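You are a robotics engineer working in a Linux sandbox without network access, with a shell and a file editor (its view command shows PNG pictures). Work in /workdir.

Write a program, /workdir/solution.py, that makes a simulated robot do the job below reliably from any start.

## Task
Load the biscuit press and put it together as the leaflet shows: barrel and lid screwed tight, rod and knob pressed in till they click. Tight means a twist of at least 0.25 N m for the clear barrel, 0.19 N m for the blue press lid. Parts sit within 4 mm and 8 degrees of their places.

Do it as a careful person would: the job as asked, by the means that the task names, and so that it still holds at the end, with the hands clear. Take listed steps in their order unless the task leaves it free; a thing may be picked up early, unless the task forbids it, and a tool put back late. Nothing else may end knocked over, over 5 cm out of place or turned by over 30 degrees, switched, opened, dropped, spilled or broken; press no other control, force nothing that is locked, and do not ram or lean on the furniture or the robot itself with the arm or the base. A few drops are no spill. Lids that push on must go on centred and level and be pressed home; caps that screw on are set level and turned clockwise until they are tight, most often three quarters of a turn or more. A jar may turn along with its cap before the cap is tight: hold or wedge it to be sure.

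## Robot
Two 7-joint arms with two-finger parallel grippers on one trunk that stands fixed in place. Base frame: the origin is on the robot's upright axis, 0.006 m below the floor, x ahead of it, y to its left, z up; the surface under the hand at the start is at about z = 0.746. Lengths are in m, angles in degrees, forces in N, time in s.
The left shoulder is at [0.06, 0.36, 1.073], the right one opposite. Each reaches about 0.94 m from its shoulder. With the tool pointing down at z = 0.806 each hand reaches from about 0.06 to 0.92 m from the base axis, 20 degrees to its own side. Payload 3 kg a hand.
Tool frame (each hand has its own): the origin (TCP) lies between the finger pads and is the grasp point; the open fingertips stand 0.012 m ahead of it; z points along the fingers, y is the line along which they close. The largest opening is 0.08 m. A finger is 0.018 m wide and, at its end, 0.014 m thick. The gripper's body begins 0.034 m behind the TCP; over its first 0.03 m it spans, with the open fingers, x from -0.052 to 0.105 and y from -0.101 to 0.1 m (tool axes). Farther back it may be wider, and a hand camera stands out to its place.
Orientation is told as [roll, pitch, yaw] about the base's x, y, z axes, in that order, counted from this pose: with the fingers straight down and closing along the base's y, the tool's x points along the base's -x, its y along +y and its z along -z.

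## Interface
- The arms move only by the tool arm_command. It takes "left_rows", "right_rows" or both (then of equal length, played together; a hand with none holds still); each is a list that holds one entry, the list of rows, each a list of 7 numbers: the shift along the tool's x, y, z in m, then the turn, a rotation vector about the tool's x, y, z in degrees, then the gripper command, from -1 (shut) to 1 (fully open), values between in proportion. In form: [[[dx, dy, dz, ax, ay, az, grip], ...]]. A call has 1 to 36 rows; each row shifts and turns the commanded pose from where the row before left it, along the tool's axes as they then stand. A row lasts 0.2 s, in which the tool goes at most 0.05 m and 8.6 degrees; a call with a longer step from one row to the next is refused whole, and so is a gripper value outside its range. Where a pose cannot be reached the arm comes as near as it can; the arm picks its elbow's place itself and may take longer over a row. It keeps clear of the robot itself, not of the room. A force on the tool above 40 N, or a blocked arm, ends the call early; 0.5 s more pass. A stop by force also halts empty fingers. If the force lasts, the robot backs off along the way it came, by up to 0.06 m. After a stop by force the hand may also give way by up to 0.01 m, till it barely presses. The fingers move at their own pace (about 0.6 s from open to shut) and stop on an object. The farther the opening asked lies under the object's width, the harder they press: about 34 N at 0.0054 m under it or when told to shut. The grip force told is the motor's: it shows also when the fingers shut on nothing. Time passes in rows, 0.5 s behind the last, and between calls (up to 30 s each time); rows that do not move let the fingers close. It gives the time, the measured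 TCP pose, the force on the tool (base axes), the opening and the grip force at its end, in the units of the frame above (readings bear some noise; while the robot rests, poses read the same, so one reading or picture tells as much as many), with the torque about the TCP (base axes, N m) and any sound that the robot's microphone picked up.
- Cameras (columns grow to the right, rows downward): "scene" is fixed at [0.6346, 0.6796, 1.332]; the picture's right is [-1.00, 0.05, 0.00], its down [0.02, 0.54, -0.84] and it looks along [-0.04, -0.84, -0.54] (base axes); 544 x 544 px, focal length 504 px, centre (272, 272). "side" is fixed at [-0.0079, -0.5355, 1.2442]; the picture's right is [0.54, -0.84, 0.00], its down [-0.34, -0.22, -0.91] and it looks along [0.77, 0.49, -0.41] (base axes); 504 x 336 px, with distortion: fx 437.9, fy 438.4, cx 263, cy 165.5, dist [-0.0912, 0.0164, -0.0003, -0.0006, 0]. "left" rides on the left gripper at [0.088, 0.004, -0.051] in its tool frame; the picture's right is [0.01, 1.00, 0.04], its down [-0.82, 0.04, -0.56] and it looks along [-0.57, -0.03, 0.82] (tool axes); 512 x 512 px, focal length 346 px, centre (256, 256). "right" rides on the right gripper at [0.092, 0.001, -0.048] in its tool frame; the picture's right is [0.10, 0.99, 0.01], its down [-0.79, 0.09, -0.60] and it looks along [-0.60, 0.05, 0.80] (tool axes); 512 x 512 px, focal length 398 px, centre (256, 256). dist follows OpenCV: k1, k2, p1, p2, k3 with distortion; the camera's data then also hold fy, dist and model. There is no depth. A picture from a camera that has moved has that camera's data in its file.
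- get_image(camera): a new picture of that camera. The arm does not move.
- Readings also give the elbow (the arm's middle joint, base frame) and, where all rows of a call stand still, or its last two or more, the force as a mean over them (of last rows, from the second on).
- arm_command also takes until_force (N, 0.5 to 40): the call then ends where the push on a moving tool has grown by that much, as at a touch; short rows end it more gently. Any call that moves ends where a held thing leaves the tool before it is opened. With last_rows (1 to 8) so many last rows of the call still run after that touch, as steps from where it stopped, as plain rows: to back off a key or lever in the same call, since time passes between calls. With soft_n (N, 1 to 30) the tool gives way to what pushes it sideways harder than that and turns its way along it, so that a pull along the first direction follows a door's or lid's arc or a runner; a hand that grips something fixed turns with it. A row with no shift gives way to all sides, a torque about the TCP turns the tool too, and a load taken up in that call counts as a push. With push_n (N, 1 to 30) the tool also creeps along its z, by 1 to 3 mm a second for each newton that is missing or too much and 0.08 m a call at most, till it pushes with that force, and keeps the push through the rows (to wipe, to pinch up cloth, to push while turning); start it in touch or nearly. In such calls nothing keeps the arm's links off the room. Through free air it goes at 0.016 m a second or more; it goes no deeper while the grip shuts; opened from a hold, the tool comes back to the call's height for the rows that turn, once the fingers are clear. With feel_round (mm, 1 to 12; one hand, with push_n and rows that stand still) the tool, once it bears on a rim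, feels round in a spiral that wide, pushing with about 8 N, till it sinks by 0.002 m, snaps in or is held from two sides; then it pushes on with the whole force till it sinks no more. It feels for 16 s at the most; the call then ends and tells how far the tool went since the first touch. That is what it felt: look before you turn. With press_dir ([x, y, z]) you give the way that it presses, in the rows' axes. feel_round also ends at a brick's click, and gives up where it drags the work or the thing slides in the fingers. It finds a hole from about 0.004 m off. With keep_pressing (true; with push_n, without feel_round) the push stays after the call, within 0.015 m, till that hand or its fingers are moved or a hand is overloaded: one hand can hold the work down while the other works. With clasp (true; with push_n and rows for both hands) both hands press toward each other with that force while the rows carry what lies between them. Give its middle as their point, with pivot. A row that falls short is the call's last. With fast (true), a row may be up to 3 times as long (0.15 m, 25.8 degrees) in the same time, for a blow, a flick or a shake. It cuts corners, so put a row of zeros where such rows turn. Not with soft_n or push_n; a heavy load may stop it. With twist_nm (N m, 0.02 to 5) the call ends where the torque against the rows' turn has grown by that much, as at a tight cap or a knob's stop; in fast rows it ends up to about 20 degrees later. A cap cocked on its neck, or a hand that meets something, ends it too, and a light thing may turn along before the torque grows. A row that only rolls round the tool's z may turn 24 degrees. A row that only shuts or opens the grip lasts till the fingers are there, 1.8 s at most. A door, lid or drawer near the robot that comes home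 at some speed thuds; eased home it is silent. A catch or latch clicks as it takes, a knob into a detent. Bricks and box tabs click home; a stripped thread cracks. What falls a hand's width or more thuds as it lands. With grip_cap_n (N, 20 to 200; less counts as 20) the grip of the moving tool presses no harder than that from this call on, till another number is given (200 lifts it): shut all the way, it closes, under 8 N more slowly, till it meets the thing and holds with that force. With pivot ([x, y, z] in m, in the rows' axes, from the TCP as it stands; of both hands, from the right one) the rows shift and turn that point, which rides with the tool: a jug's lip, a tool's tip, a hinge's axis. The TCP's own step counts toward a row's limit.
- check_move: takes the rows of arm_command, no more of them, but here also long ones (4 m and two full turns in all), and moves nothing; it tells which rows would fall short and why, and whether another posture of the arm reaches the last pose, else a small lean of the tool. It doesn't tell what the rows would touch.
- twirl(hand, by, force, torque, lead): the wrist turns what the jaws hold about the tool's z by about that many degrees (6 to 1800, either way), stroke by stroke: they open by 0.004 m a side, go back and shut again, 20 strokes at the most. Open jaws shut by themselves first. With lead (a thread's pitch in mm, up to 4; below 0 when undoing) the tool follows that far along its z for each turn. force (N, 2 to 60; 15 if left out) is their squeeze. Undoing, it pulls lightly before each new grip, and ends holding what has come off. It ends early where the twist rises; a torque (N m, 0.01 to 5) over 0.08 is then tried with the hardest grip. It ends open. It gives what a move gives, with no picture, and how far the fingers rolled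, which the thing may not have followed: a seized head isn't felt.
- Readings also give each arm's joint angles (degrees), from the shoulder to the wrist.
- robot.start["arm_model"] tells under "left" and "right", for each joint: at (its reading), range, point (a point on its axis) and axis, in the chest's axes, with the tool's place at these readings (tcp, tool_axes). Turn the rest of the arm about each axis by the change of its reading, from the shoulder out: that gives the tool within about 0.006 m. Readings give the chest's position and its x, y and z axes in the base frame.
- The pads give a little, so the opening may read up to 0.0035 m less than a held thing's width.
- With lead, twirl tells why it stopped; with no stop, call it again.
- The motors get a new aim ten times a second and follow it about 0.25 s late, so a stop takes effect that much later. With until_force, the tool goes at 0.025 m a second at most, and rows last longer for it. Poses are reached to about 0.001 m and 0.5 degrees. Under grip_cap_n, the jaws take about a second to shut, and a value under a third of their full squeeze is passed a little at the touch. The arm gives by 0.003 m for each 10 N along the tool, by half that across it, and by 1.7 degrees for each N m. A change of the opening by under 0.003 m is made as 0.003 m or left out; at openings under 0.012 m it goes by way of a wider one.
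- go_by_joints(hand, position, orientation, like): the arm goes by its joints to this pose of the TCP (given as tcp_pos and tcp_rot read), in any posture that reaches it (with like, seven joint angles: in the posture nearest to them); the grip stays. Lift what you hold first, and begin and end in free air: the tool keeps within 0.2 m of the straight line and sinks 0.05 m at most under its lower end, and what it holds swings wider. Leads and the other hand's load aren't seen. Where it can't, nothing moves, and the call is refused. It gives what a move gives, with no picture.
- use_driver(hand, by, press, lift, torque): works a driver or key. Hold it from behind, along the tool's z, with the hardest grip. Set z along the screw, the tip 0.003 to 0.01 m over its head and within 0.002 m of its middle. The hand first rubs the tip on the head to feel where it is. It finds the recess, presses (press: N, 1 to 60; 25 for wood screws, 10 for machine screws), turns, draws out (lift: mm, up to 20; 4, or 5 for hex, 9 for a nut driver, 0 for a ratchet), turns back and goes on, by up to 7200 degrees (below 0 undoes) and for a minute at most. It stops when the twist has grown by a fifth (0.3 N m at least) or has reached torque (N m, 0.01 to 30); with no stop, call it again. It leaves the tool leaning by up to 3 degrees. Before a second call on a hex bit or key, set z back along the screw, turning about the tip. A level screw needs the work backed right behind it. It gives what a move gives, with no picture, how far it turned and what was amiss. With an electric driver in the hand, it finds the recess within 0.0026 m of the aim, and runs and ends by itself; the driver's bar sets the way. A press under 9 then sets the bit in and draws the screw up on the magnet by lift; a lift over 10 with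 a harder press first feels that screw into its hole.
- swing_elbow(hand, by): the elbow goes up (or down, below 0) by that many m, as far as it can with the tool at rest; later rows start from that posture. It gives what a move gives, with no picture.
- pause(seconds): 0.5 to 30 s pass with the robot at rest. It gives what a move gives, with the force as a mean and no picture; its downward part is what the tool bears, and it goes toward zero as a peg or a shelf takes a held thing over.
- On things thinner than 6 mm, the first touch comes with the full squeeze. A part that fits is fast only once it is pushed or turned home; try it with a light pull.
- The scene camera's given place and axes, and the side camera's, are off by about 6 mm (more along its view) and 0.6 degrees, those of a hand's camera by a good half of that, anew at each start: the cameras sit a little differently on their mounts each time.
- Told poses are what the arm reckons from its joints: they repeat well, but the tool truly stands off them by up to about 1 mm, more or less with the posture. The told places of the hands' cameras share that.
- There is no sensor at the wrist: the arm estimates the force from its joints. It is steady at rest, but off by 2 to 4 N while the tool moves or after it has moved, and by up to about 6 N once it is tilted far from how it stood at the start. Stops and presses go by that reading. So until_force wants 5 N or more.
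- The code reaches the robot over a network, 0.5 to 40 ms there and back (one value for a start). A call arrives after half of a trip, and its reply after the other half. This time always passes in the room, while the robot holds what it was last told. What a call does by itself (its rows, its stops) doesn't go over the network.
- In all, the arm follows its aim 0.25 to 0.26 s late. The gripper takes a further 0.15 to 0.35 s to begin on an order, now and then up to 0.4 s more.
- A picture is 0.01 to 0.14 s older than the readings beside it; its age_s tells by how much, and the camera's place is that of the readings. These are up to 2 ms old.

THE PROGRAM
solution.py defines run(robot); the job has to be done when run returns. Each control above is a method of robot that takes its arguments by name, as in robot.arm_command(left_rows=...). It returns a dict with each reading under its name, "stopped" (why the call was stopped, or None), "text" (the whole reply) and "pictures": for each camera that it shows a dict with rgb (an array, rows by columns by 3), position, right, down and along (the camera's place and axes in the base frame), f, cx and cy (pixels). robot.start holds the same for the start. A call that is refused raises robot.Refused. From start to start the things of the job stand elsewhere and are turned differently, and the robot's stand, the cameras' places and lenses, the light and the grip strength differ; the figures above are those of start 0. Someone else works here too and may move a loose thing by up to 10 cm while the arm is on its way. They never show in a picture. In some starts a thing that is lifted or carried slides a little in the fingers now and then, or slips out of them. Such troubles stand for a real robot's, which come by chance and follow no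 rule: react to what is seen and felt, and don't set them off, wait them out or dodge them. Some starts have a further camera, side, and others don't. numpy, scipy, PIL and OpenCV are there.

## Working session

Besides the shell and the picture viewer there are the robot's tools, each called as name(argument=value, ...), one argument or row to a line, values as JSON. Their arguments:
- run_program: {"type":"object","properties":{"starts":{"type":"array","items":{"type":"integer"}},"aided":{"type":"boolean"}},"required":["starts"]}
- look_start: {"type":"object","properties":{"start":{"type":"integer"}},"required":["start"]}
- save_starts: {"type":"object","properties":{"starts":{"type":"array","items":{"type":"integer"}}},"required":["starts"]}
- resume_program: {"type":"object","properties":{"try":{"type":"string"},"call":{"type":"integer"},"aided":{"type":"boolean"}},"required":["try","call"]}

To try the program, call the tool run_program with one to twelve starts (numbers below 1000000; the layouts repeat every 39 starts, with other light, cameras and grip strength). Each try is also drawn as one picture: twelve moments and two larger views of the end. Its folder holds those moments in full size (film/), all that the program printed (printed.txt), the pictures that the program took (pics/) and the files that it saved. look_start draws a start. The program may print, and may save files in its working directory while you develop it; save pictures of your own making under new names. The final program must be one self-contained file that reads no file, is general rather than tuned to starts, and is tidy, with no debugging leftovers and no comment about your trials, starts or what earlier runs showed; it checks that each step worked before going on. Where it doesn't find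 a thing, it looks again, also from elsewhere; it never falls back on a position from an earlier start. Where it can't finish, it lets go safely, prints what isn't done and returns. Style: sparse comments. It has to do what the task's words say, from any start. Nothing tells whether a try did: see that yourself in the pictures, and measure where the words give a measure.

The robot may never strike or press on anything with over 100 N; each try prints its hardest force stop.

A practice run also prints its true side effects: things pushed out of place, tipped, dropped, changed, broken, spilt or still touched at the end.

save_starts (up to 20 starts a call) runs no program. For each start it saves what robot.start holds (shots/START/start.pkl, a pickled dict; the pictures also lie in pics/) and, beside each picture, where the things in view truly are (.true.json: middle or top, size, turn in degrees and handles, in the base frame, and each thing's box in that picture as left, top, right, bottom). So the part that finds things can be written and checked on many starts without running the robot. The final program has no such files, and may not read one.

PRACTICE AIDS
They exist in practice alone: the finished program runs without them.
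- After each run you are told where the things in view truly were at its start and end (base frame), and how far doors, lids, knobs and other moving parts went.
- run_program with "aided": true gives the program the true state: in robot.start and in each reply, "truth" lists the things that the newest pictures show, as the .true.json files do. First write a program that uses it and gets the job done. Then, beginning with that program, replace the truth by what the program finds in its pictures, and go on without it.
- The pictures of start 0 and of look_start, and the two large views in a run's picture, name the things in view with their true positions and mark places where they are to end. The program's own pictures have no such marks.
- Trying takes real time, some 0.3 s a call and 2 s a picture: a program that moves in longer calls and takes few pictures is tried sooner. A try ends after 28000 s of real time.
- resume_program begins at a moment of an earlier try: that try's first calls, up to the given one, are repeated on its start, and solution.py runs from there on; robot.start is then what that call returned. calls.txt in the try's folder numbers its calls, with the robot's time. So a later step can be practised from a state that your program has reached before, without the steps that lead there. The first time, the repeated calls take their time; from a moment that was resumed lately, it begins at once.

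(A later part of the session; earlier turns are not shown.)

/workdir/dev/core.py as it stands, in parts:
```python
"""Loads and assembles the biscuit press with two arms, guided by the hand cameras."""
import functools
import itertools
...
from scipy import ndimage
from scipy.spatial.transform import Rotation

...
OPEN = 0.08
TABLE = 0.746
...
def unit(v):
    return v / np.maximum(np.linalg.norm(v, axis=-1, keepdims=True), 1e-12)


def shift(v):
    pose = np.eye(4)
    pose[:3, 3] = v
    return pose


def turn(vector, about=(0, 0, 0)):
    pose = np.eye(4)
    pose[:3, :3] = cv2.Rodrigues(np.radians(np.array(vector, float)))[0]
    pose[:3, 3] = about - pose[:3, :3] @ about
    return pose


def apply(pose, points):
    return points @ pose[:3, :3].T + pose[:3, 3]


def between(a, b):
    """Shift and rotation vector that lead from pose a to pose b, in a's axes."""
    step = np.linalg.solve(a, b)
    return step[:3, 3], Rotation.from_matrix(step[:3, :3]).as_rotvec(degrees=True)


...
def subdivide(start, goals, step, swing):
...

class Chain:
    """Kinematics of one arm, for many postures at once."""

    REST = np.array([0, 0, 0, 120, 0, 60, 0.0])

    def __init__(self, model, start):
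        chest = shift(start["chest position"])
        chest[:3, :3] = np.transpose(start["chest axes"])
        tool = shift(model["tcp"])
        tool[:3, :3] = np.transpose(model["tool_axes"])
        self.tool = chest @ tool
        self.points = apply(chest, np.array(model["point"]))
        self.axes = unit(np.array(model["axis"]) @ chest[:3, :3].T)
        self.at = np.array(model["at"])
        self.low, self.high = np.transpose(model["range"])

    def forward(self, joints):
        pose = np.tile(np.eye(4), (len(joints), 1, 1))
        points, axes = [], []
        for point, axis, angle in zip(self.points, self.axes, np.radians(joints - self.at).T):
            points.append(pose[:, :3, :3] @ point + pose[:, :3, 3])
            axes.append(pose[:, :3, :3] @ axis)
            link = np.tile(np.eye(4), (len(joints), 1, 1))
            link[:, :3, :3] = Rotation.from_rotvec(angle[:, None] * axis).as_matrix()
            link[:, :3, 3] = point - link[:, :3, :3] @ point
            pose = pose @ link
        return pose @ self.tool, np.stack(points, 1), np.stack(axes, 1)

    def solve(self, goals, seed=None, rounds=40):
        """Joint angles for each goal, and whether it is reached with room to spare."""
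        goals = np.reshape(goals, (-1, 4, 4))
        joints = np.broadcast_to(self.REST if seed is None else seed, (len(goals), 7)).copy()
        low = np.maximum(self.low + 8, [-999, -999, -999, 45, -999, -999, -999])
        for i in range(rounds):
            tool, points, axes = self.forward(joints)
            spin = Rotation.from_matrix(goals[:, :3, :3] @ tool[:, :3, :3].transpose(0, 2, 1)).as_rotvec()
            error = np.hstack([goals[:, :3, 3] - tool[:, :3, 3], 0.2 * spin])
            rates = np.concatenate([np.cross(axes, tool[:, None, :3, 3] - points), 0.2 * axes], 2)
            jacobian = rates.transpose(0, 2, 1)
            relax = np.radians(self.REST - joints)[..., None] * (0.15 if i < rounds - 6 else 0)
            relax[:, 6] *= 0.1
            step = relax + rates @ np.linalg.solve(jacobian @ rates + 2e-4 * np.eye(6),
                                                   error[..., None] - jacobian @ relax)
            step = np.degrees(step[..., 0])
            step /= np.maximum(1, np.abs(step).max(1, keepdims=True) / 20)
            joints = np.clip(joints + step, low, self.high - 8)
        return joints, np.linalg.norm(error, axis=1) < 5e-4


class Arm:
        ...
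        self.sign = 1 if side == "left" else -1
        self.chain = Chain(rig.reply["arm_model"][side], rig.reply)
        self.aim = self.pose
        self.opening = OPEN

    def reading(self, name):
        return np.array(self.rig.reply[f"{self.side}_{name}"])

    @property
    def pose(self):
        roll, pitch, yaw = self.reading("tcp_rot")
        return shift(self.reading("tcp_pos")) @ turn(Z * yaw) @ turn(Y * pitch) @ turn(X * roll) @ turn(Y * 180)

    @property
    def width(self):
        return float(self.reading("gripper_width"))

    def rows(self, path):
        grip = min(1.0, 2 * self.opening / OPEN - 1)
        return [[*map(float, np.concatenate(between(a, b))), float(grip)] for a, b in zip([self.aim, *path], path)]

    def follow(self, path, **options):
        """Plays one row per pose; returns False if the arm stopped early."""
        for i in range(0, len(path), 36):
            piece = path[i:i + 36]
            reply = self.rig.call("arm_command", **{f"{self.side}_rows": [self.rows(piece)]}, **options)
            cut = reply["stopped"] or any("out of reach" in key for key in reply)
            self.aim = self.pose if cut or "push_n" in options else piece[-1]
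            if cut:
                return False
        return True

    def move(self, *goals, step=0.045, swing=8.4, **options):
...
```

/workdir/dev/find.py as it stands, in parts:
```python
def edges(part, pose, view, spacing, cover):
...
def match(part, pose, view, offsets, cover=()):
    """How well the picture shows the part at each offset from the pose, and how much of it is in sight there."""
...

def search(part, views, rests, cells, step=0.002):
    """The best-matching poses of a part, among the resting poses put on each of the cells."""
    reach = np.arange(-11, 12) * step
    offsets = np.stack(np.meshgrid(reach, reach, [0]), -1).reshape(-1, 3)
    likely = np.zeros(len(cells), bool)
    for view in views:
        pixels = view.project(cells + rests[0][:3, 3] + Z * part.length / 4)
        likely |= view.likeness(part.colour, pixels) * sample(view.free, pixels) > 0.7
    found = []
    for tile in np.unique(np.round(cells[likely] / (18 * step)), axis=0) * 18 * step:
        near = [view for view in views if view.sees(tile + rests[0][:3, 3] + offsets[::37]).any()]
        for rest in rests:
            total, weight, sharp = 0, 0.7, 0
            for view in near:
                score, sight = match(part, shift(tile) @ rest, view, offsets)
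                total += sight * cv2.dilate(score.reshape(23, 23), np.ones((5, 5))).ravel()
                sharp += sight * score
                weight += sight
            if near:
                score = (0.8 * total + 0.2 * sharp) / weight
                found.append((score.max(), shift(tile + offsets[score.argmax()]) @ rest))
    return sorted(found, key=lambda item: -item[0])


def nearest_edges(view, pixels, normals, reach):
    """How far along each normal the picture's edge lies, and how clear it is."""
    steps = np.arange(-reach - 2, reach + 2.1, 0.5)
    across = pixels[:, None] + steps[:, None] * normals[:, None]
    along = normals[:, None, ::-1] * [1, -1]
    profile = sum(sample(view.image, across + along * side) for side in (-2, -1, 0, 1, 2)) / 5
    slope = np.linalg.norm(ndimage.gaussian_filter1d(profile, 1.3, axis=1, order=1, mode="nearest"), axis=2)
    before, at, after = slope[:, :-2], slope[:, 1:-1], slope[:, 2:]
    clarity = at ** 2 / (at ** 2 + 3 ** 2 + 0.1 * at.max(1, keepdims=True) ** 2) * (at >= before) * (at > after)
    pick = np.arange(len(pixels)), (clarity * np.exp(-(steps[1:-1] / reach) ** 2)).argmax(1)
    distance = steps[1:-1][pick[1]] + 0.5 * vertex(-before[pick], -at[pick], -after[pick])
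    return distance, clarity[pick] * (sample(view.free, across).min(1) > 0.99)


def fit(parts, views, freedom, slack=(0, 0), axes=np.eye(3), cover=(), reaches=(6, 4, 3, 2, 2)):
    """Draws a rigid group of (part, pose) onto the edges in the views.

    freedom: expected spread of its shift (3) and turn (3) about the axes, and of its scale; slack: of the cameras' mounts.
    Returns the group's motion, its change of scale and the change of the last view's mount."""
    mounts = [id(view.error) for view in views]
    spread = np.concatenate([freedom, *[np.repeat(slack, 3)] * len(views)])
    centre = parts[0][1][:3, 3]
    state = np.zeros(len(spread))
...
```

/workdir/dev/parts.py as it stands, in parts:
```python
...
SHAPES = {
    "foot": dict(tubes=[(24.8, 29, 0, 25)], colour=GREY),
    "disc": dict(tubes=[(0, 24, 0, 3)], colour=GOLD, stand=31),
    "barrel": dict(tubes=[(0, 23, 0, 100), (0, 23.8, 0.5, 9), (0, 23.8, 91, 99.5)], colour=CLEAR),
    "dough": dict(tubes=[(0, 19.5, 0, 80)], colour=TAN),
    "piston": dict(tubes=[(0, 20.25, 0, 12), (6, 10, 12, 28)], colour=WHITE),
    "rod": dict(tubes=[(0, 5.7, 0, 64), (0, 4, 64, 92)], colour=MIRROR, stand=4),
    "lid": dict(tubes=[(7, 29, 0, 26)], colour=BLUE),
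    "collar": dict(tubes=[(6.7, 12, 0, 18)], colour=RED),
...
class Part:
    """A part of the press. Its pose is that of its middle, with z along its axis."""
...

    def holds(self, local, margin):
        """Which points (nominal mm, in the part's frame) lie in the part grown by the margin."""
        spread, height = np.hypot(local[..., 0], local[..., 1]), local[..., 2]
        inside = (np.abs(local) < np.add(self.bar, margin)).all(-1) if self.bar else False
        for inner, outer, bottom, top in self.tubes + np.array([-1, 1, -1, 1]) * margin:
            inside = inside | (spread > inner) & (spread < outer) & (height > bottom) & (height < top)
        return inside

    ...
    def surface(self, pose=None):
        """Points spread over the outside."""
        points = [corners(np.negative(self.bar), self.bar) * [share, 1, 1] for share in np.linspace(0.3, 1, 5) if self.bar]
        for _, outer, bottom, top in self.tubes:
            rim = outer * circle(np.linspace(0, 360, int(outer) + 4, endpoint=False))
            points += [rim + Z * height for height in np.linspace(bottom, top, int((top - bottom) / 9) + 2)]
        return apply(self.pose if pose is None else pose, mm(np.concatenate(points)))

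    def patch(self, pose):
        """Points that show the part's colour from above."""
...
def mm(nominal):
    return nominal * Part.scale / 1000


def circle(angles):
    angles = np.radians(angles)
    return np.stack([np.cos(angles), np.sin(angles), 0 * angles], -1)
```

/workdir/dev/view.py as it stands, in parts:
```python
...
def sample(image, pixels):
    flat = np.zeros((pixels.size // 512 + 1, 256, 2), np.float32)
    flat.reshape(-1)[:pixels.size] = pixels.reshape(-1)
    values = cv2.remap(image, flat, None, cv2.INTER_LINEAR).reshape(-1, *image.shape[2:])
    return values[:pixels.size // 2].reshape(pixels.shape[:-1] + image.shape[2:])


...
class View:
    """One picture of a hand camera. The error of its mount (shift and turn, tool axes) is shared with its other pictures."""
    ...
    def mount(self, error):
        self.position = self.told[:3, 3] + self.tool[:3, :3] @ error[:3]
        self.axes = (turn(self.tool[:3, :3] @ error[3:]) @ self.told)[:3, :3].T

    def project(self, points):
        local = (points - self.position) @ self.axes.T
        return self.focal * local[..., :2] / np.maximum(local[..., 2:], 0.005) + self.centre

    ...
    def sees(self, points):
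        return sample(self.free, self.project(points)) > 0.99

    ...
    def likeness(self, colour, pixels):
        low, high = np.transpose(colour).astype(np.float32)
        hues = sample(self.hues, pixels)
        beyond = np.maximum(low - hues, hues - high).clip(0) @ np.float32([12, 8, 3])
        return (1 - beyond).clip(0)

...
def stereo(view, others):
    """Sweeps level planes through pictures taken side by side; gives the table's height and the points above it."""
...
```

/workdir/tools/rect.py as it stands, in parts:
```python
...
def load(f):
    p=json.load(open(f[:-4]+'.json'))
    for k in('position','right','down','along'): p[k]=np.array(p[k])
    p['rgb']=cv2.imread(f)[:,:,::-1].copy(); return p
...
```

```bash
cd /workdir && python3 - <<'E'
s=open('dev/core.py').read()
s=s[:s.index('class Chain:')]+'''class Chain:
    """Kinematics of one arm, for many postures at once."""

    REST = np.array([0, 0, 0, 120, 0, 60, -45.0])

    def __init__(self, model, start):
        chest = shift(start["chest position"])
        chest[:3, :3] = np.transpose(start["chest axes"])
        tool = shift(model["tcp"])
        tool[:3, :3] = np.transpose(model["tool_axes"])
        self.tool = chest @ tool
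        self.points = apply(chest, np.array(model["point"]))
        self.axes = unit(np.array(model["axis"]) @ chest[:3, :3].T)
        self.at = np.array(model["at"])
        self.low, self.high = np.transpose(model["range"]) + [[8], [-8]]
        self.low[[3, 5]] = 45, 15  # neither elbow nor wrist fully stretched

    def forward(self, joints):
        pose = np.tile(np.eye(4), (len(joints), 1, 1))
        points, axes = [], []
        for point, axis, angle in zip(self.points, self.axes, np.radians(joints - self.at).T):
            points.append(pose[:, :3, :3] @ point + pose[:, :3, 3])
            axes.append(pose[:, :3, :3] @ axis)
            link = np.tile(np.eye(4), (len(joints), 1, 1))
            link[:, :3, :3] = Rotation.from_rotvec(angle[:, None] * axis).as_matrix()
            link[:, :3, 3] = point - link[:, :3, :3] @ point
            pose = pose @ link
        return pose @ self.tool, np.stack(points, 1), np.stack(axes, 1)

    def solve(self, goals, rounds=36):
        """Joint angles for each goal, and by how much they miss it."""
        goals = np.reshape(goals, (-1, 4, 4))
        joints = np.tile(self.REST, (len(goals), 1))
        for i in range(rounds):
            tool, points, axes = self.forward(joints)
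            spin = Rotation.from_matrix(goals[:, :3, :3] @ tool[:, :3, :3].transpose(0, 2, 1)).as_rotvec()
            error = np.hstack([goals[:, :3, 3] - tool[:, :3, 3], 0.2 * spin])
            rates = np.concatenate([np.cross(axes, tool[:, None, :3, 3] - points), 0.2 * axes], 2)
            jacobian = rates.transpose(0, 2, 1)
            relax = np.radians(self.REST - joints)[..., None] * (0.15 if i < rounds - 6 else 0)
            relax[:, 6] = 0
            step = relax + rates @ np.linalg.solve(jacobian @ rates + 2e-4 * np.eye(6),
                                                   error[..., None] - jacobian @ relax)
            step = np.degrees(step[..., 0])
            joints += step / np.maximum(1, np.abs(step).max(1, keepdims=True) / 20)
            joints[:, :6] = np.clip(joints[:, :6], self.low[:6], self.high[:6])
        joints[:, 6] = (joints[:, 6] - self.REST[6] + 180) % 360 - 180 + self.REST[6]
        overwound = (joints[:, 6] < self.low[6]) | (joints[:, 6] > self.high[6])
        return joints, np.linalg.norm(error, axis=1) + overwound


class Arm:
    def __init__(self, rig, side):
        self.rig, self.side = rig, side
        self.sign = 1 if side == "left" else -1
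        self.chain = Chain(rig.reply["arm_model"][side], rig.reply)
        self.aim = self.pose
        self.opening = OPEN
        self.load = {}  # held parts, with their poses in the tool frame
        picture = rig.reply["pictures"][side]
        self.eye = apply(np.linalg.inv(self.pose), np.array(picture["position"]))
        along = picture["along"] @ self.pose[:3, :3]
        self.pitch = np.degrees(np.arctan2(-along[0], along[2]))
        self.mount_error, self.mount_slack = np.zeros(6), (0.003, 0.35)

    def reading(self, name):
        return np.array(self.rig.reply[f"{self.side}_{name}"])

    @property
    def pose(self):
        roll, pitch, yaw = self.reading("tcp_rot")
        return shift(self.reading("tcp_pos")) @ turn(Z * yaw) @ turn(Y * pitch) @ turn(X * roll) @ turn(Y * 180)

    @property
    def width(self):
        return float(self.reading("gripper_width"))

    @property
    def other(self):
        return next(arm for arm in self.rig.arms if arm is not self)

    def follow(self, path, **options):
        """Plays one row per pose; returns False if the arm stopped early."""
        grip = float(min(1, 2 * self.opening / OPEN - 1))
        for i in range(0, len(path), 36):
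            piece = path[i:i + 36]
            rows = [[*np.concatenate(between(a, b)).tolist(), grip] for a, b in zip([self.aim, *piece], piece)]
            self.aim = piece[-1]
            if not self.rig.command(**{f"{self.side}_rows": [rows]}, **options):
                return False
        return True

    def move(self, *goals, step=0.045, swing=8.4, **options):
        return self.follow(subdivide(self.aim, goals, step, swing), **options)

    def nudge(self, vector, **options):
        return self.move(shift(vector) @ self.aim, **options)

    def trim(self, goal, **options):
        """Moves by what the readings show to be left, which takes out the arm's lag."""
        self.aim = self.pose
        return self.move(goal, **options)

    def jaws(self, opening):
        self.opening = min(opening, OPEN)
        return self.follow([self.aim])

    def view(self):
        picture = self.rig.robot.get_image(camera=self.side)["pictures"][self.side]
        return View(picture, self.pose, self.width, self.mount_error)


class Rig:
    def __init__(self, robot):
        self.robot, self.reply = robot, robot.start
        self.clicks = 0
        self.arms = [Arm(self, "left"), Arm(self, "right")]

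    def command(self, **arguments):
        self.reply = self.robot.arm_command(**arguments)
        self.clicks += any(word in str(self.reply.get("heard")) for word in ("snap", "click"))
        cut = self.reply["stopped"] or any("out of reach" in key for key in self.reply)
        for arm in self.arms:
            for part, grip in arm.load.items():
                part.pose = arm.pose @ grip
            if cut:
                arm.aim = arm.pose
        return not cut


'''
open('dev/core.py','w').write(s)

s=open('dev/find.py').read()
a=s.index('def search('); b=s.index('def nearest_edges')
s=s[:a]+'''def square(count, step):
    line = np.arange(-count, count + 1) * step
    return np.stack(np.meshgrid(line, line, [0]), -1).reshape(-1, 3)


def search(part, views, rests, cells, cover=()):
    """Scores and poses, best first, of the part in any of its resting poses near any of the cells."""
    middle = rests[0][:3, 3]
    seen = np.array([view.sees(cells + middle) for view in views])
    alike = np.array([np.max([view.likeness(part.colour, view.project(cells + point))
                              for point in (part.patch(rests[0])[::3] if len(rests) == 1 else [middle])], 0) for view in views])
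    likely = (seen * alike).sum(0) > 0.6 * seen.sum(0)
    offsets = square(8, 0.0025)
    found = []
    for tile in np.unique(np.round(cells[likely] / 0.035), axis=0) * 0.035:
        near = sorted((view for view in views if view.sees(tile + middle + offsets[::36]).mean() > 0.3),
                      key=lambda view: np.linalg.norm(view.position - tile - middle))[:4]
        for rest in rests * bool(near):
            total, weight = 0, 0.5
            for view in near:
                score, sight = match(part, shift(tile) @ rest, view, offsets, cover)
                total += sight * (0.8 * cv2.dilate(score.reshape(17, 17), np.ones((3, 3))).ravel() + 0.2 * score)
                weight += sight
                if (total / weight).max() < 0.14 and weight.min() > 1.4:
                    break
            found.append(((total / weight).max(), shift(tile + offsets[(total / weight).argmax()]) @ rest))
    return sorted(found, key=lambda item: -item[0])


'''+s[b:s.index('def fit(')]+'''def fit(group, views, freedom, slack=(0, 0), axes=np.eye(3), cover=(), roam=0.006):
    """Draws a rigid group of parts onto the edges in the views.

    freedom is the expected spread of its shift and turn in the given axes and of its scale, slack that of the mounts.
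    Returns the motion of the group, its change of scale, the change of the last view's mount, and how well it all matches."""
    mounts = [id(view.error) for view in views]
    slots = [slice(7 + 6 * mounts.index(mount), 13 + 6 * mounts.index(mount)) for mount in mounts]
    spread = np.concatenate([freedom, *[np.repeat(slack, 3)] * len(views)])
    centre = group[-1].centre
    state = np.zeros(len(spread))

    def update():
        for view, slot in zip(views, slots):
            view.mount(view.error + state[slot])
        motion = shift(axes @ state[:3]) @ turn(axes @ state[3:6], centre)
        grow = shift(centre) @ np.diag([*[1 + state[6]] * 3, 1]) @ shift(-centre)
        return motion, [(part, motion @ grow @ part.pose) for part in group]

    motion, posed = update()
    for reach in [0] * bool(roam) + [5, 3, 2, 2]:
        rows, gaps, weights = [], [], []
        for view, slot in zip(views, slots):
            if not reach:
                step = 1.3 * np.linalg.norm(view.position - centre) / view.focal
                offsets = square(int(roam / step) + 1, step) @ view.axes
                jump = offsets[sum(np.prod(match(*item, view, offsets, cover), 0) for item in posed).argmax()]
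            for part, pose in posed:
                points, normals = edges(part, pose, view, 1.5, cover)
                pixels = view.project(points)
                if reach:
                    gap, clarity = nearest_edges(view, pixels, normals, reach)
                else:
                    gap, clarity = (normals * (view.project(points + jump) - pixels)).sum(1), view.sees(points)
                sight, lever = points - view.position, points - centre
                rate = view.focal * normals @ view.axes[:2] - np.outer((normals * (pixels - view.centre)).sum(1), view.axes[2])
                rate /= np.maximum(sight @ view.axes[2], 0.005)[:, None]
                row = np.zeros((len(points), len(state)))
                row[:, :7] = np.column_stack([rate @ axes, np.radians(np.cross(lever, rate)) @ axes, (lever * rate).sum(1)])
                row[:, slot] = -np.hstack([rate @ view.tool[:3, :3], np.radians(np.cross(sight, rate)) @ view.tool[:3, :3]])
                rows.append(row * spread)
                gaps.append(gap + row @ state)
                weights.append(clarity)
        rows, gaps, weights = map(np.concatenate, (rows, gaps, weights))
        solution = state / np.maximum(spread, 1e-9)
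        for width in np.geomspace(reach, 0.5, 7) if reach else (100, 30, 10):
            trust = rows.T * weights / (1 + ((gaps - rows @ solution) / width) ** 2) ** 2
            solution = np.linalg.solve(trust @ rows + (2 if reach else 100) * np.eye(len(state)), trust @ gaps)
        state = solution * spread
        motion, posed = update()
    score, sight = np.hstack([match(*item, view, np.zeros((1, 3)), cover) for view in views for item in posed])
    for view in views:
        view.mount(view.error)
    return Fit(motion, state[6], state[slots[-1]], score @ sight / (sight.sum() + 0.1))


'''
s='Fit = collections.namedtuple("Fit", "motion growth mount score")\n\n\n'+s
open('dev/find.py','w').write(s)
E
sed -i 's/^import functools/import collections\nimport functools/; s/^from scipy.spatial.transform/from scipy.spatial import cKDTree\nfrom scipy.spatial.transform/' dev/core.py
cat > dev/scene.py <<'E'
def distance(points, to):
    return cKDTree(to).query(points)[0] if len(to) else np.full(len(points), 9.0)


class Scene:
    """What is known of the table and of the things on it."""

    CELLS = np.stack(np.meshgrid(np.arange(0.2, 1, 0.008), np.arange(-0.72, 0.72, 0.008), [0]), -1).reshape(-1, 3)
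    PLAINEST_FIRST = "lid dough disc piston knob collar foot handle rod barrel".split()

    def __init__(self):
        self.parts = {name: Part(name, **shape) for name, shape in SHAPES.items()}
        self.press = []
        self.table = None
        self.clutter = self.bare = np.zeros((0, 3))  # heights count from the table
        self.mistakes = collections.defaultdict(list)

    def set_table(self, level):
        self.table = level
        for part in self.placed():
            part.pose[2, 3] = self.resting(part, part.pose)[2, 3]

    def placed(self):
        return [part for part in self.parts.values() if part.pose is not None]

    def resting(self, part, pose):
        return shift(Z * (self.table + mm(part.stand) - part.surface(pose)[:, 2].min())) @ pose

    def obstacles(self, skip=()):
        return np.concatenate([self.clutter + Z * (self.table or TABLE),
                               *[part.surface() for part in self.placed() if part not in skip]])

    def read(self, stations):
        """Takes in a survey: triples of pictures, the middle one first."""
        views = [station[0] for station in stations]
        scans = [stereo(station[0], station[1:]) for station in stations]
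        first = self.table is None
        if first:
            self.table = np.median([level for level, _ in scans])
        cloud = np.concatenate([view.position + (points - view.position) * (view.position[2] - self.table)
                                / (view.position[2] - level) for view, (level, points) in zip(views, scans)]) - Z * self.table
        size = np.where(cloud[:, 2:] > 0.11, 0.01, 0.005)
        cloud = np.unique(np.round(cloud / size) * size, axis=0)
        self.clutter = cloud[(cloud[:, 0] > 0.2) & (cloud[:, 0] < 1.2) & (np.abs(cloud[:, 1]) < 0.85)]
        gauges = []
        for name in self.PLAINEST_FIRST:
            part = self.parts[name]
            if part not in self.press:
                self.spot(part, views)
            if part.pose is None:
                continue
            near = [view for view in views if view.sees(part.centre)]
            if part not in self.press and near:
                result = fit([part], near, [0.01, 0.01, 0.006 * first, 0, 0, 8 * part.directed, 0.05 * first], (0.002, 0.25))
                part.pose = result.motion @ part.pose
                if first and name in self.PLAINEST_FIRST[:4]:
                    gauges.append([Part.scale * (1 + result.growth),
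                                   part.centre[2] - (1 + result.growth) * (part.length / 2 + mm(part.stand))])
                    Part.scale, self.table = np.median(gauges, 0)
                self.set_table(self.table)
            self.discount(part)
        self.find_bare(views)

    def discount(self, part):
        """Takes the points that belong to the part out of the clutter."""
        shell = part.surface() - Z * self.table
        shell = np.concatenate([shell, (shell + shell.mean(0)) / 2])
        own = (distance(self.clutter[:, :2], shell[:, :2]) < 0.013) & (self.clutter[:, 2] < shell[:, 2].max() + 0.03)
        self.clutter = self.clutter[~own]

    def spot(self, part, views):
        """Searches the table for a loose part: first as it usually rests, then on any face."""
        hint = self.parts["disc"] if part.name == "rod" and part.pose is None else part
        taken = np.concatenate([np.zeros((0, 3)), *[other.surface() for other in self.placed() if other is not part]])
        low = self.clutter[:, 2] < 0.115
        cells = self.CELLS[(distance(self.CELLS[:, :2], self.clutter[~low, :2]) > 0.045)
                           & (distance(self.CELLS[:, :2], taken[:, :2]) > 0.008)]
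        backed = distance(cells[:, :2], self.clutter[low, :2]) < max(part.length / 2, 0.035)

        def ranked(rests, where):
            for score, pose in search(part, views, [self.resting(part, rest) for rest in rests], where):
                score *= 0.6 ** sum(np.linalg.norm(pose[:2, 3] - wrong[:2]) < 0.012 for wrong in self.mistakes[part])
                if hint.pose is not None and np.linalg.norm(pose[:2, 3] - hint.centre[:2]) > 0.12:
                    score *= 0.65 if part.name == "rod" else 0.85
                yield score, part.stand, pose

        usual, *others = part.faces()
        found = list(ranked(usual, cells[backed] if len(usual) > 1 else cells))
        score, part.stand, pose = max(found, key=lambda item: item[0], default=(0, part.stand, None))
        part.pose = pose if score > 0.15 else None
        self.found = found

    def find_bare(self, views):
        votes = np.zeros((2, len(self.CELLS)))
        points = self.CELLS + Z * self.table
        for view in views:
            seen = view.sees(points)
            hues = sample(view.hues, view.project(points))
            middle = seen & (np.abs(points[:, 0] - 0.6) < 0.15) & (np.abs(points[:, 1]) < 0.45)
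            if middle.sum() > 100:
                alike = (np.abs(hues - np.median(hues[middle], 0)) < [0.08, 0.1, 0.6]).all(1)
                votes += seen & alike, seen
        self.bare = votes[0] > 0.3 * votes[1]

    def free_spots(self, wish, skip=()):
        """Bare places on the table, the best first: roomy, near the wished place, and away from anything tall."""
        things = self.obstacles(skip) - Z * self.table
        flat = self.CELLS[:, :2]
        room = distance(flat, np.concatenate([things[things[:, 2] > 0.008, :2], flat[~self.bare]]))
        cost = (np.linalg.norm(flat - wish, axis=1) + 4 * (0.07 - room).clip(0)
                + 2 * (0.13 - distance(flat, things[things[:, 2] > 0.04, :2])).clip(0)
                + 2 * (0.22 - distance(flat, things[things[:, 2] > 0.11, :2])).clip(0)
                + 4 * (0.17 - distance(flat, [part.centre[:2] for part in self.press if part not in skip])).clip(0))
        cost[room < 0.042] = np.inf
        while np.isfinite(cost.min()):
            best = self.CELLS[cost.argmin()]
            yield best
            cost[np.linalg.norm(self.CELLS - best, axis=1) < 0.04] = np.inf


E
python3 - <<'E'
s=open('/workdir/dev/parts.py').read()
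s=s.replace('''    def holds(self''','''    @property
    def lying(self):
        return abs(self.pose[2, 2]) < 0.7

    @property
    def directed(self):
        """Whether it matters how the part is turned on the table."""
        return self.lying or bool(self.bar)

    def faces(self):
        """For each face that the part can rest on, the usual one first, the ways it may be turned."""
        yaws = [turn(Z * yaw) for yaw in range(0, 180 if self.name in ("barrel", "dough", "collar", "handle") else 360, 10)]
        upright, lying = yaws if self.bar else yaws[:1], [yaw @ turn(X * 90) for yaw in yaws]
        faces = [lying, upright] if self.name == "barrel" else [upright, lying]
        return faces + [[turn(X * 180)]] * (len(yaws) > 18)

    def holds(self''')
s=s.replace('(7, 29, 0, 26)','(7, 28.1, 0, 26)')
open('/workdir/dev/parts.py','w').write(s)
E
cat > /tmp/se.py <<'E'
import pickle,sys,time; sys.path.insert(0,'tools')
for f in 'core parts view find scene'.split(): exec(open(f'dev/{f}.py').read())
cv2.setNumThreads(1)
np.set_printoptions(precision=1,suppress=True,linewidth=200)
sp=Scene.spot
def spot(self,part,views):
    t=time.time(); sp(self,part,views); c=np.array(T[part.name]['centre']); d=lambda b:np.linalg.norm((b[:3,3]-c)[:2])
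    log[part.name]=f"{max([a for a,_,b in self.found if d(b)<.012],default=0):.2f}/{max([a for a,_,b in self.found if d(b)>.02],default=0):.2f} {time.time()-t:.0f}s"
Scene.spot=spot
for s in map(int,sys.argv[1:]):
    V,T=pickle.load(open(f'runs/027_start{s}/survey.pkl','rb')); E=dict(left=np.zeros(6),right=np.zeros(6))
    V=[View(v,v['tcp'],v['width'],E[v['hand']]) for v in V]; Part.scale=1.
    res=iter(pickle.load(open(f'/tmp/st{s}.pkl','rb'))); stereo=lambda *a:next(res)
    zt=T['foot']['foot_top_z'][0]; kt=(T['barrel']['size'][2]+T['rod']['size'][2]+T['dough']['size'][2]+T['handle']['size'][0])/.356
    S=Scene(); S.read([(V[i],V[i-1],V[i+1]) for i in range(1,30,3)])
    print('==',s,'table err',round(1000*(S.table-zt),1),'k err %.1f%%'%(100*(Part.scale/kt-1)),'A',1000*next(S.free_spots((.5,0),[S.parts['foot']])),len(S.clutter))
    print('  ','; '.join(f"{n} {log[n]} e{np.linalg.norm(p.centre[:2]-T[n]['centre'][:2])*1000:.0f}" if p.pose is not None else n+' NONE' for n,p in S.parts.items()))
    im=np.zeros((400,400,3),np.uint8)
    for c in S.CELLS[S.bare]: cv2.circle(im,(int((.8-c[1])/.004),int((1.5-c[0])/.004)),1,(70,70,70),-1)
    P=S.clutter[np.argsort(S.clutter[:,2])]; i=((1.5-P[:,0])/.004).astype(int); j=((.8-P[:,1])/.004).astype(int); ok=(i>=0)&(i<400)&(j>=0)&(j<400)
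    im[i[ok],j[ok]]=cv2.applyColorMap((np.sqrt(np.clip(P[ok,2]/.3,0,1))*255).astype(np.uint8),cv2.COLORMAP_JET)[:,0]
    for p in S.placed():
        for c in p.surface(): im[int((1.5-c[0])/.004),int((.8-c[1])/.004)]=255
    c=next(S.free_spots((.5,0),[S.parts['foot']])); cv2.circle(im,(int((.8-c[1])/.004),int((1.5-c[0])/.004)),7,(255,0,255),1)
    cv2.imwrite(f'/tmp/map{s}.png',cv2.resize(im[70:330],None,fx=1.25,fy=1.25,interpolation=0))
E
export OMP_NUM_THREADS=1; python3 /tmp/se.py 129 130 132 133 > /tmp/a.txt 2>&1 & python3 /tmp/se.py 131 134 135 136; wait; cat /tmp/a.txt; python3 -c "
import cv2,numpy as np
i=[cv2.imread(f'/tmp/map{s}.png') for s in (129,130,132,133,135,136)]; cv2.imwrite('/tmp/m.png',np.vstack([np.hstack(i[:3]),np.hstack(i[3:])]))"
```

```text
Traceback (most recent call last):
  File "/tmp/se.py", line 15, in <module>
    S=Scene(); S.read([(V[i],V[i-1],V[i+1]) for i in range(1,30,3)])
               ~~~~~~^^^^^^^^^^^^^^^^^^^^^^^^^^^^^^^^^^^^^^^^^^^^^^^
  File "<string>", line 49, in read
  File "/tmp/se.py", line 8, in spot
    log[part.name]=f"{max([a for a,_,b in self.found if d(b)<.012],default=0):.2f}/{max([a for a,_,b in self.found if d(b)>.02],default=0):.2f} {time.time()-t:.0f}s"
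    ^^^
NameError: name 'log' is not definedTraceback (most recent call last):
  File "/tmp/se.py", line 15, in <module>
    S=Scene(); S.read([(V[i],V[i-1],V[i+1]) for i in range(1,30,3)])
               ~~~~~~^^^^^^^^^^^^^^^^^^^^^^^^^^^^^^^^^^^^^^^^^^^^^^^
  File "<string>", line 49, in read
  File "/tmp/se.py", line 8, in spot
    log[part.name]=f"{max([a for a,_,b in self.found if d(b)<.012],default=0):.2f}/{max([a for a,_,b in self.found if d(b)>.02],default=0):.2f} {time.time()-t:.0f}s"
    ^^^
NameError: name 'log' is not defined
[ WARN:0@0.007] global loadsave.cpp:275 findDecoder imread_('/tmp/map129.png'): can't open/read file: check file path/integrity
[ WARN:0@0.007] global loadsave.cpp:275 findDecoder imread_('/tmp/map130.png'): can't open/read file: check file path/integrity
[ WARN:0@0.007] global loadsave.cpp:275 findDecoder imread_('/tmp/map132.png'): can't open/read file: check file path/integrity
[ WARN:0@0.007] global loadsave.cpp:275 findDecoder imread_('/tmp/map133.png'): can't open/read file: check file path/integrity
[ WARN:0@0.007] global loadsave.cpp:275 findDecoder imread_('/tmp/map135.png'): can't open/read file: check file path/integrity
[ WARN:0@0.007] global loadsave.cpp:275 findDecoder imread_('/tmp/map136.png'): can't open/read file: check file path/integrity
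Traceback (most recent call last):
  File "<string>", line 3, in <module>
    i=[cv2.imread(f'/tmp/map{s}.png') for s in (129,130,132,133,135,136)]; cv2.imwrite('/tmp/m.png',np.vstack([np.hstack(i[:3]),np.hstack(i[3:])]))
                                                                           ~~~~~~~~~~~^^^^^^^^^^^^^^^^^^^^^^^^^^^^^^^^^^^^^^^^^^^^^^^^^^^^^^^^^^^^^
cv2.error: OpenCV(4.12.0) :-1: error: (-5:Bad argument) in function 'imwrite'
> Overload resolution failed:
>  - img data type = object is not supported
>  - Expected Ptr<cv::UMat> for argument 'img'
```

View /tmp/m.png

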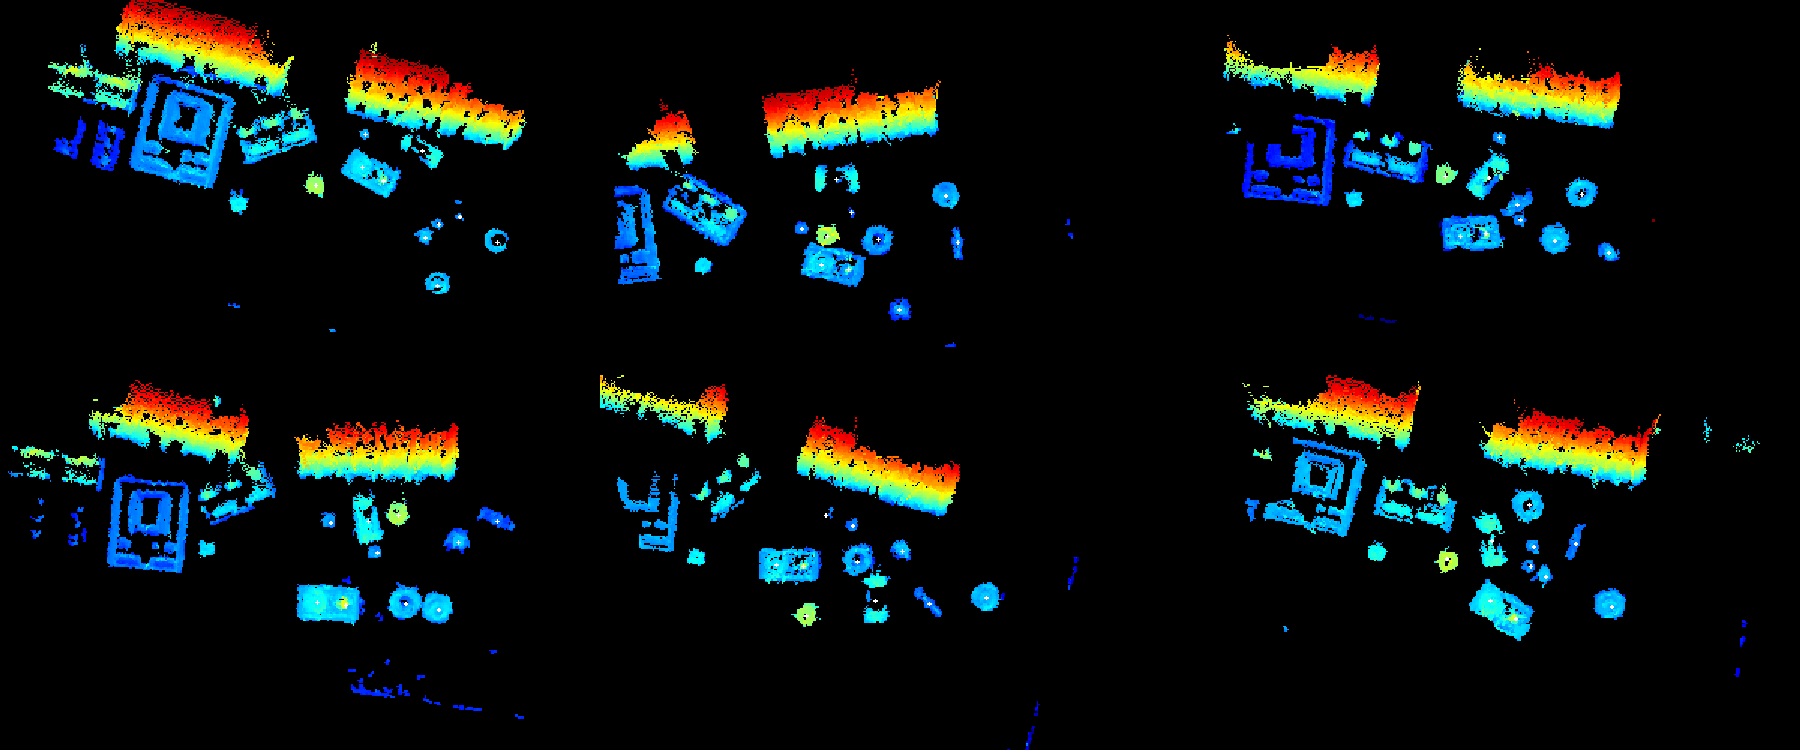

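```bash
cd /workdir && sed -i 's/^sp=Scene.spot/log={}; sp=Scene.spot/' /tmp/se.py; export OMP_NUM_THREADS=1; python3 /tmp/se.py 129 130 132 133 > /tmp/a.txt 2>&1 & python3 /tmp/se.py 131 134 135 136; wait; cat /tmp/a.txt; python3 -c "
import cv2,numpy as np
i=[cv2.imread(f'/tmp/map{s}.png') for s in (129,130,132,133,135,136)]; cv2.imwrite('/tmp/m.png',np.vstack([np.hstack(i[:3]),np.hstack(i[3:])]))" 2>&1 | tail -1
```

```text
== 131 table err -1.6 k err -0.8% A [432.  -8.   0.] 13785
   foot 0.74/0.42 2s e2; disc 0.73/0.30 0s e0; barrel 0.40/0.30 11s e2; dough 0.58/0.28 0s e3; piston 0.68/0.26 1s e1; rod 0.26/0.19 1s e3; lid 0.75/0.25 0s e2; collar 0.61/0.23 0s e1; handle 0.60/0.33 7s e2; knob 0.66/0.25 0s e2
== 134 table err -0.3 k err -0.0% A [440. -48.   0.] 14164
   foot 0.65/0.40 2s e4; disc 0.64/0.30 0s e3; barrel 0.36/0.27 10s e4; dough 0.68/0.21 0s e5; piston 0.58/0.26 1s e2; rod 0.24/0.19 1s e3; lid 0.70/0.25 0s e4; collar 0.57/0.21 0s e2; handle 0.53/0.28 6s e5; knob 0.57/0.24 0s e2
== 135 table err -1.3 k err -0.5% A [432. 176.   0.] 16826
   foot 0.74/0.41 1s e1; disc 0.75/0.48 1s e4; barrel 0.47/0.27 4s e2; dough 0.00/0.31 1s e267; piston 0.66/0.28 1s e5; rod 0.34/0.24 1s e4; lid 0.72/0.26 0s e3; collar 0.61/0.22 0s e4; handle 0.54/0.33 3s e4; knob 0.68/0.23 0s e3
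== 136 table err -0.5 k err -0.6% A [416.   0.   0.] 9840
   foot 0.71/0.44 2s e2; disc 0.75/0.34 0s e2; barrel 0.36/0.30 14s e1; dough 0.65/0.28 0s e3; piston 0.66/0.26 1s e2; rod 0.35/0.18 1s e3; lid 0.72/0.05 0s e2; collar 0.67/0.27 0s e3; handle 0.55/0.31 10s e3; knob 0.67/0.27 0s e3
== 129 table err 2.4 k err -0.2% A [496.   0.   0.] 21713
   foot 0.61/0.36 2s e2; disc 0.73/0.60 1s e2; barrel 0.39/0.38 9s e2; dough 0.66/0.27 1s e1; piston 0.67/0.25 1s e1; rod 0.29/0.19 1s e2; lid 0.62/0.20 0s e2; collar 0.64/0.30 0s e1; handle 0.55/0.31 5s e2; knob 0.67/0.24 0s e1
== 130 table err -1.1 k err -0.8% A [488. -16.   0.] 13220
   foot 0.74/0.51 2s e1; disc 0.76/0.37 1s e1; barrel 0.52/0.33 10s e1; dough 0.71/0.31 1s e1; piston 0.63/0.29 1s e1; rod 0.28/0.23 1s e3; lid 0.74/0.27 0s e2; collar 0.67/0.24 0s e1; handle 0.52/0.32 6s e1; knob 0.67/0.24 0s e1
== 132 table err 0.5 k err -0.9% A [464.  64.   0.] 16503
   foot 0.75/0.31 2s e2; disc 0.77/0.33 0s e2; barrel 0.37/0.30 18s e3; dough 0.70/0.23 0s e2; piston 0.63/0.29 1s e2; rod 0.33/0.19 1s e3; lid 0.72/0.21 0s e2; collar 0.62/0.24 0s e1; handle 0.54/0.34 12s e5; knob 0.70/0.24 0s e2
== 133 table err -0.2 k err -0.4% A [464. -24.   0.] 11471
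   foot 0.73/0.42 2s e2; disc 0.75/0.44 1s e2; barrel 0.44/0.29 6s e1; dough 0.66/0.25 1s e1; piston 0.65/0.26 1s e1; rod 0.28/0.17 1s e2; lid 0.73/0.27 0s e0; collar 0.64/0.20 0s e1; handle 0.48/0.29 3s e1; knob 0.63/0.24 0s e1
```

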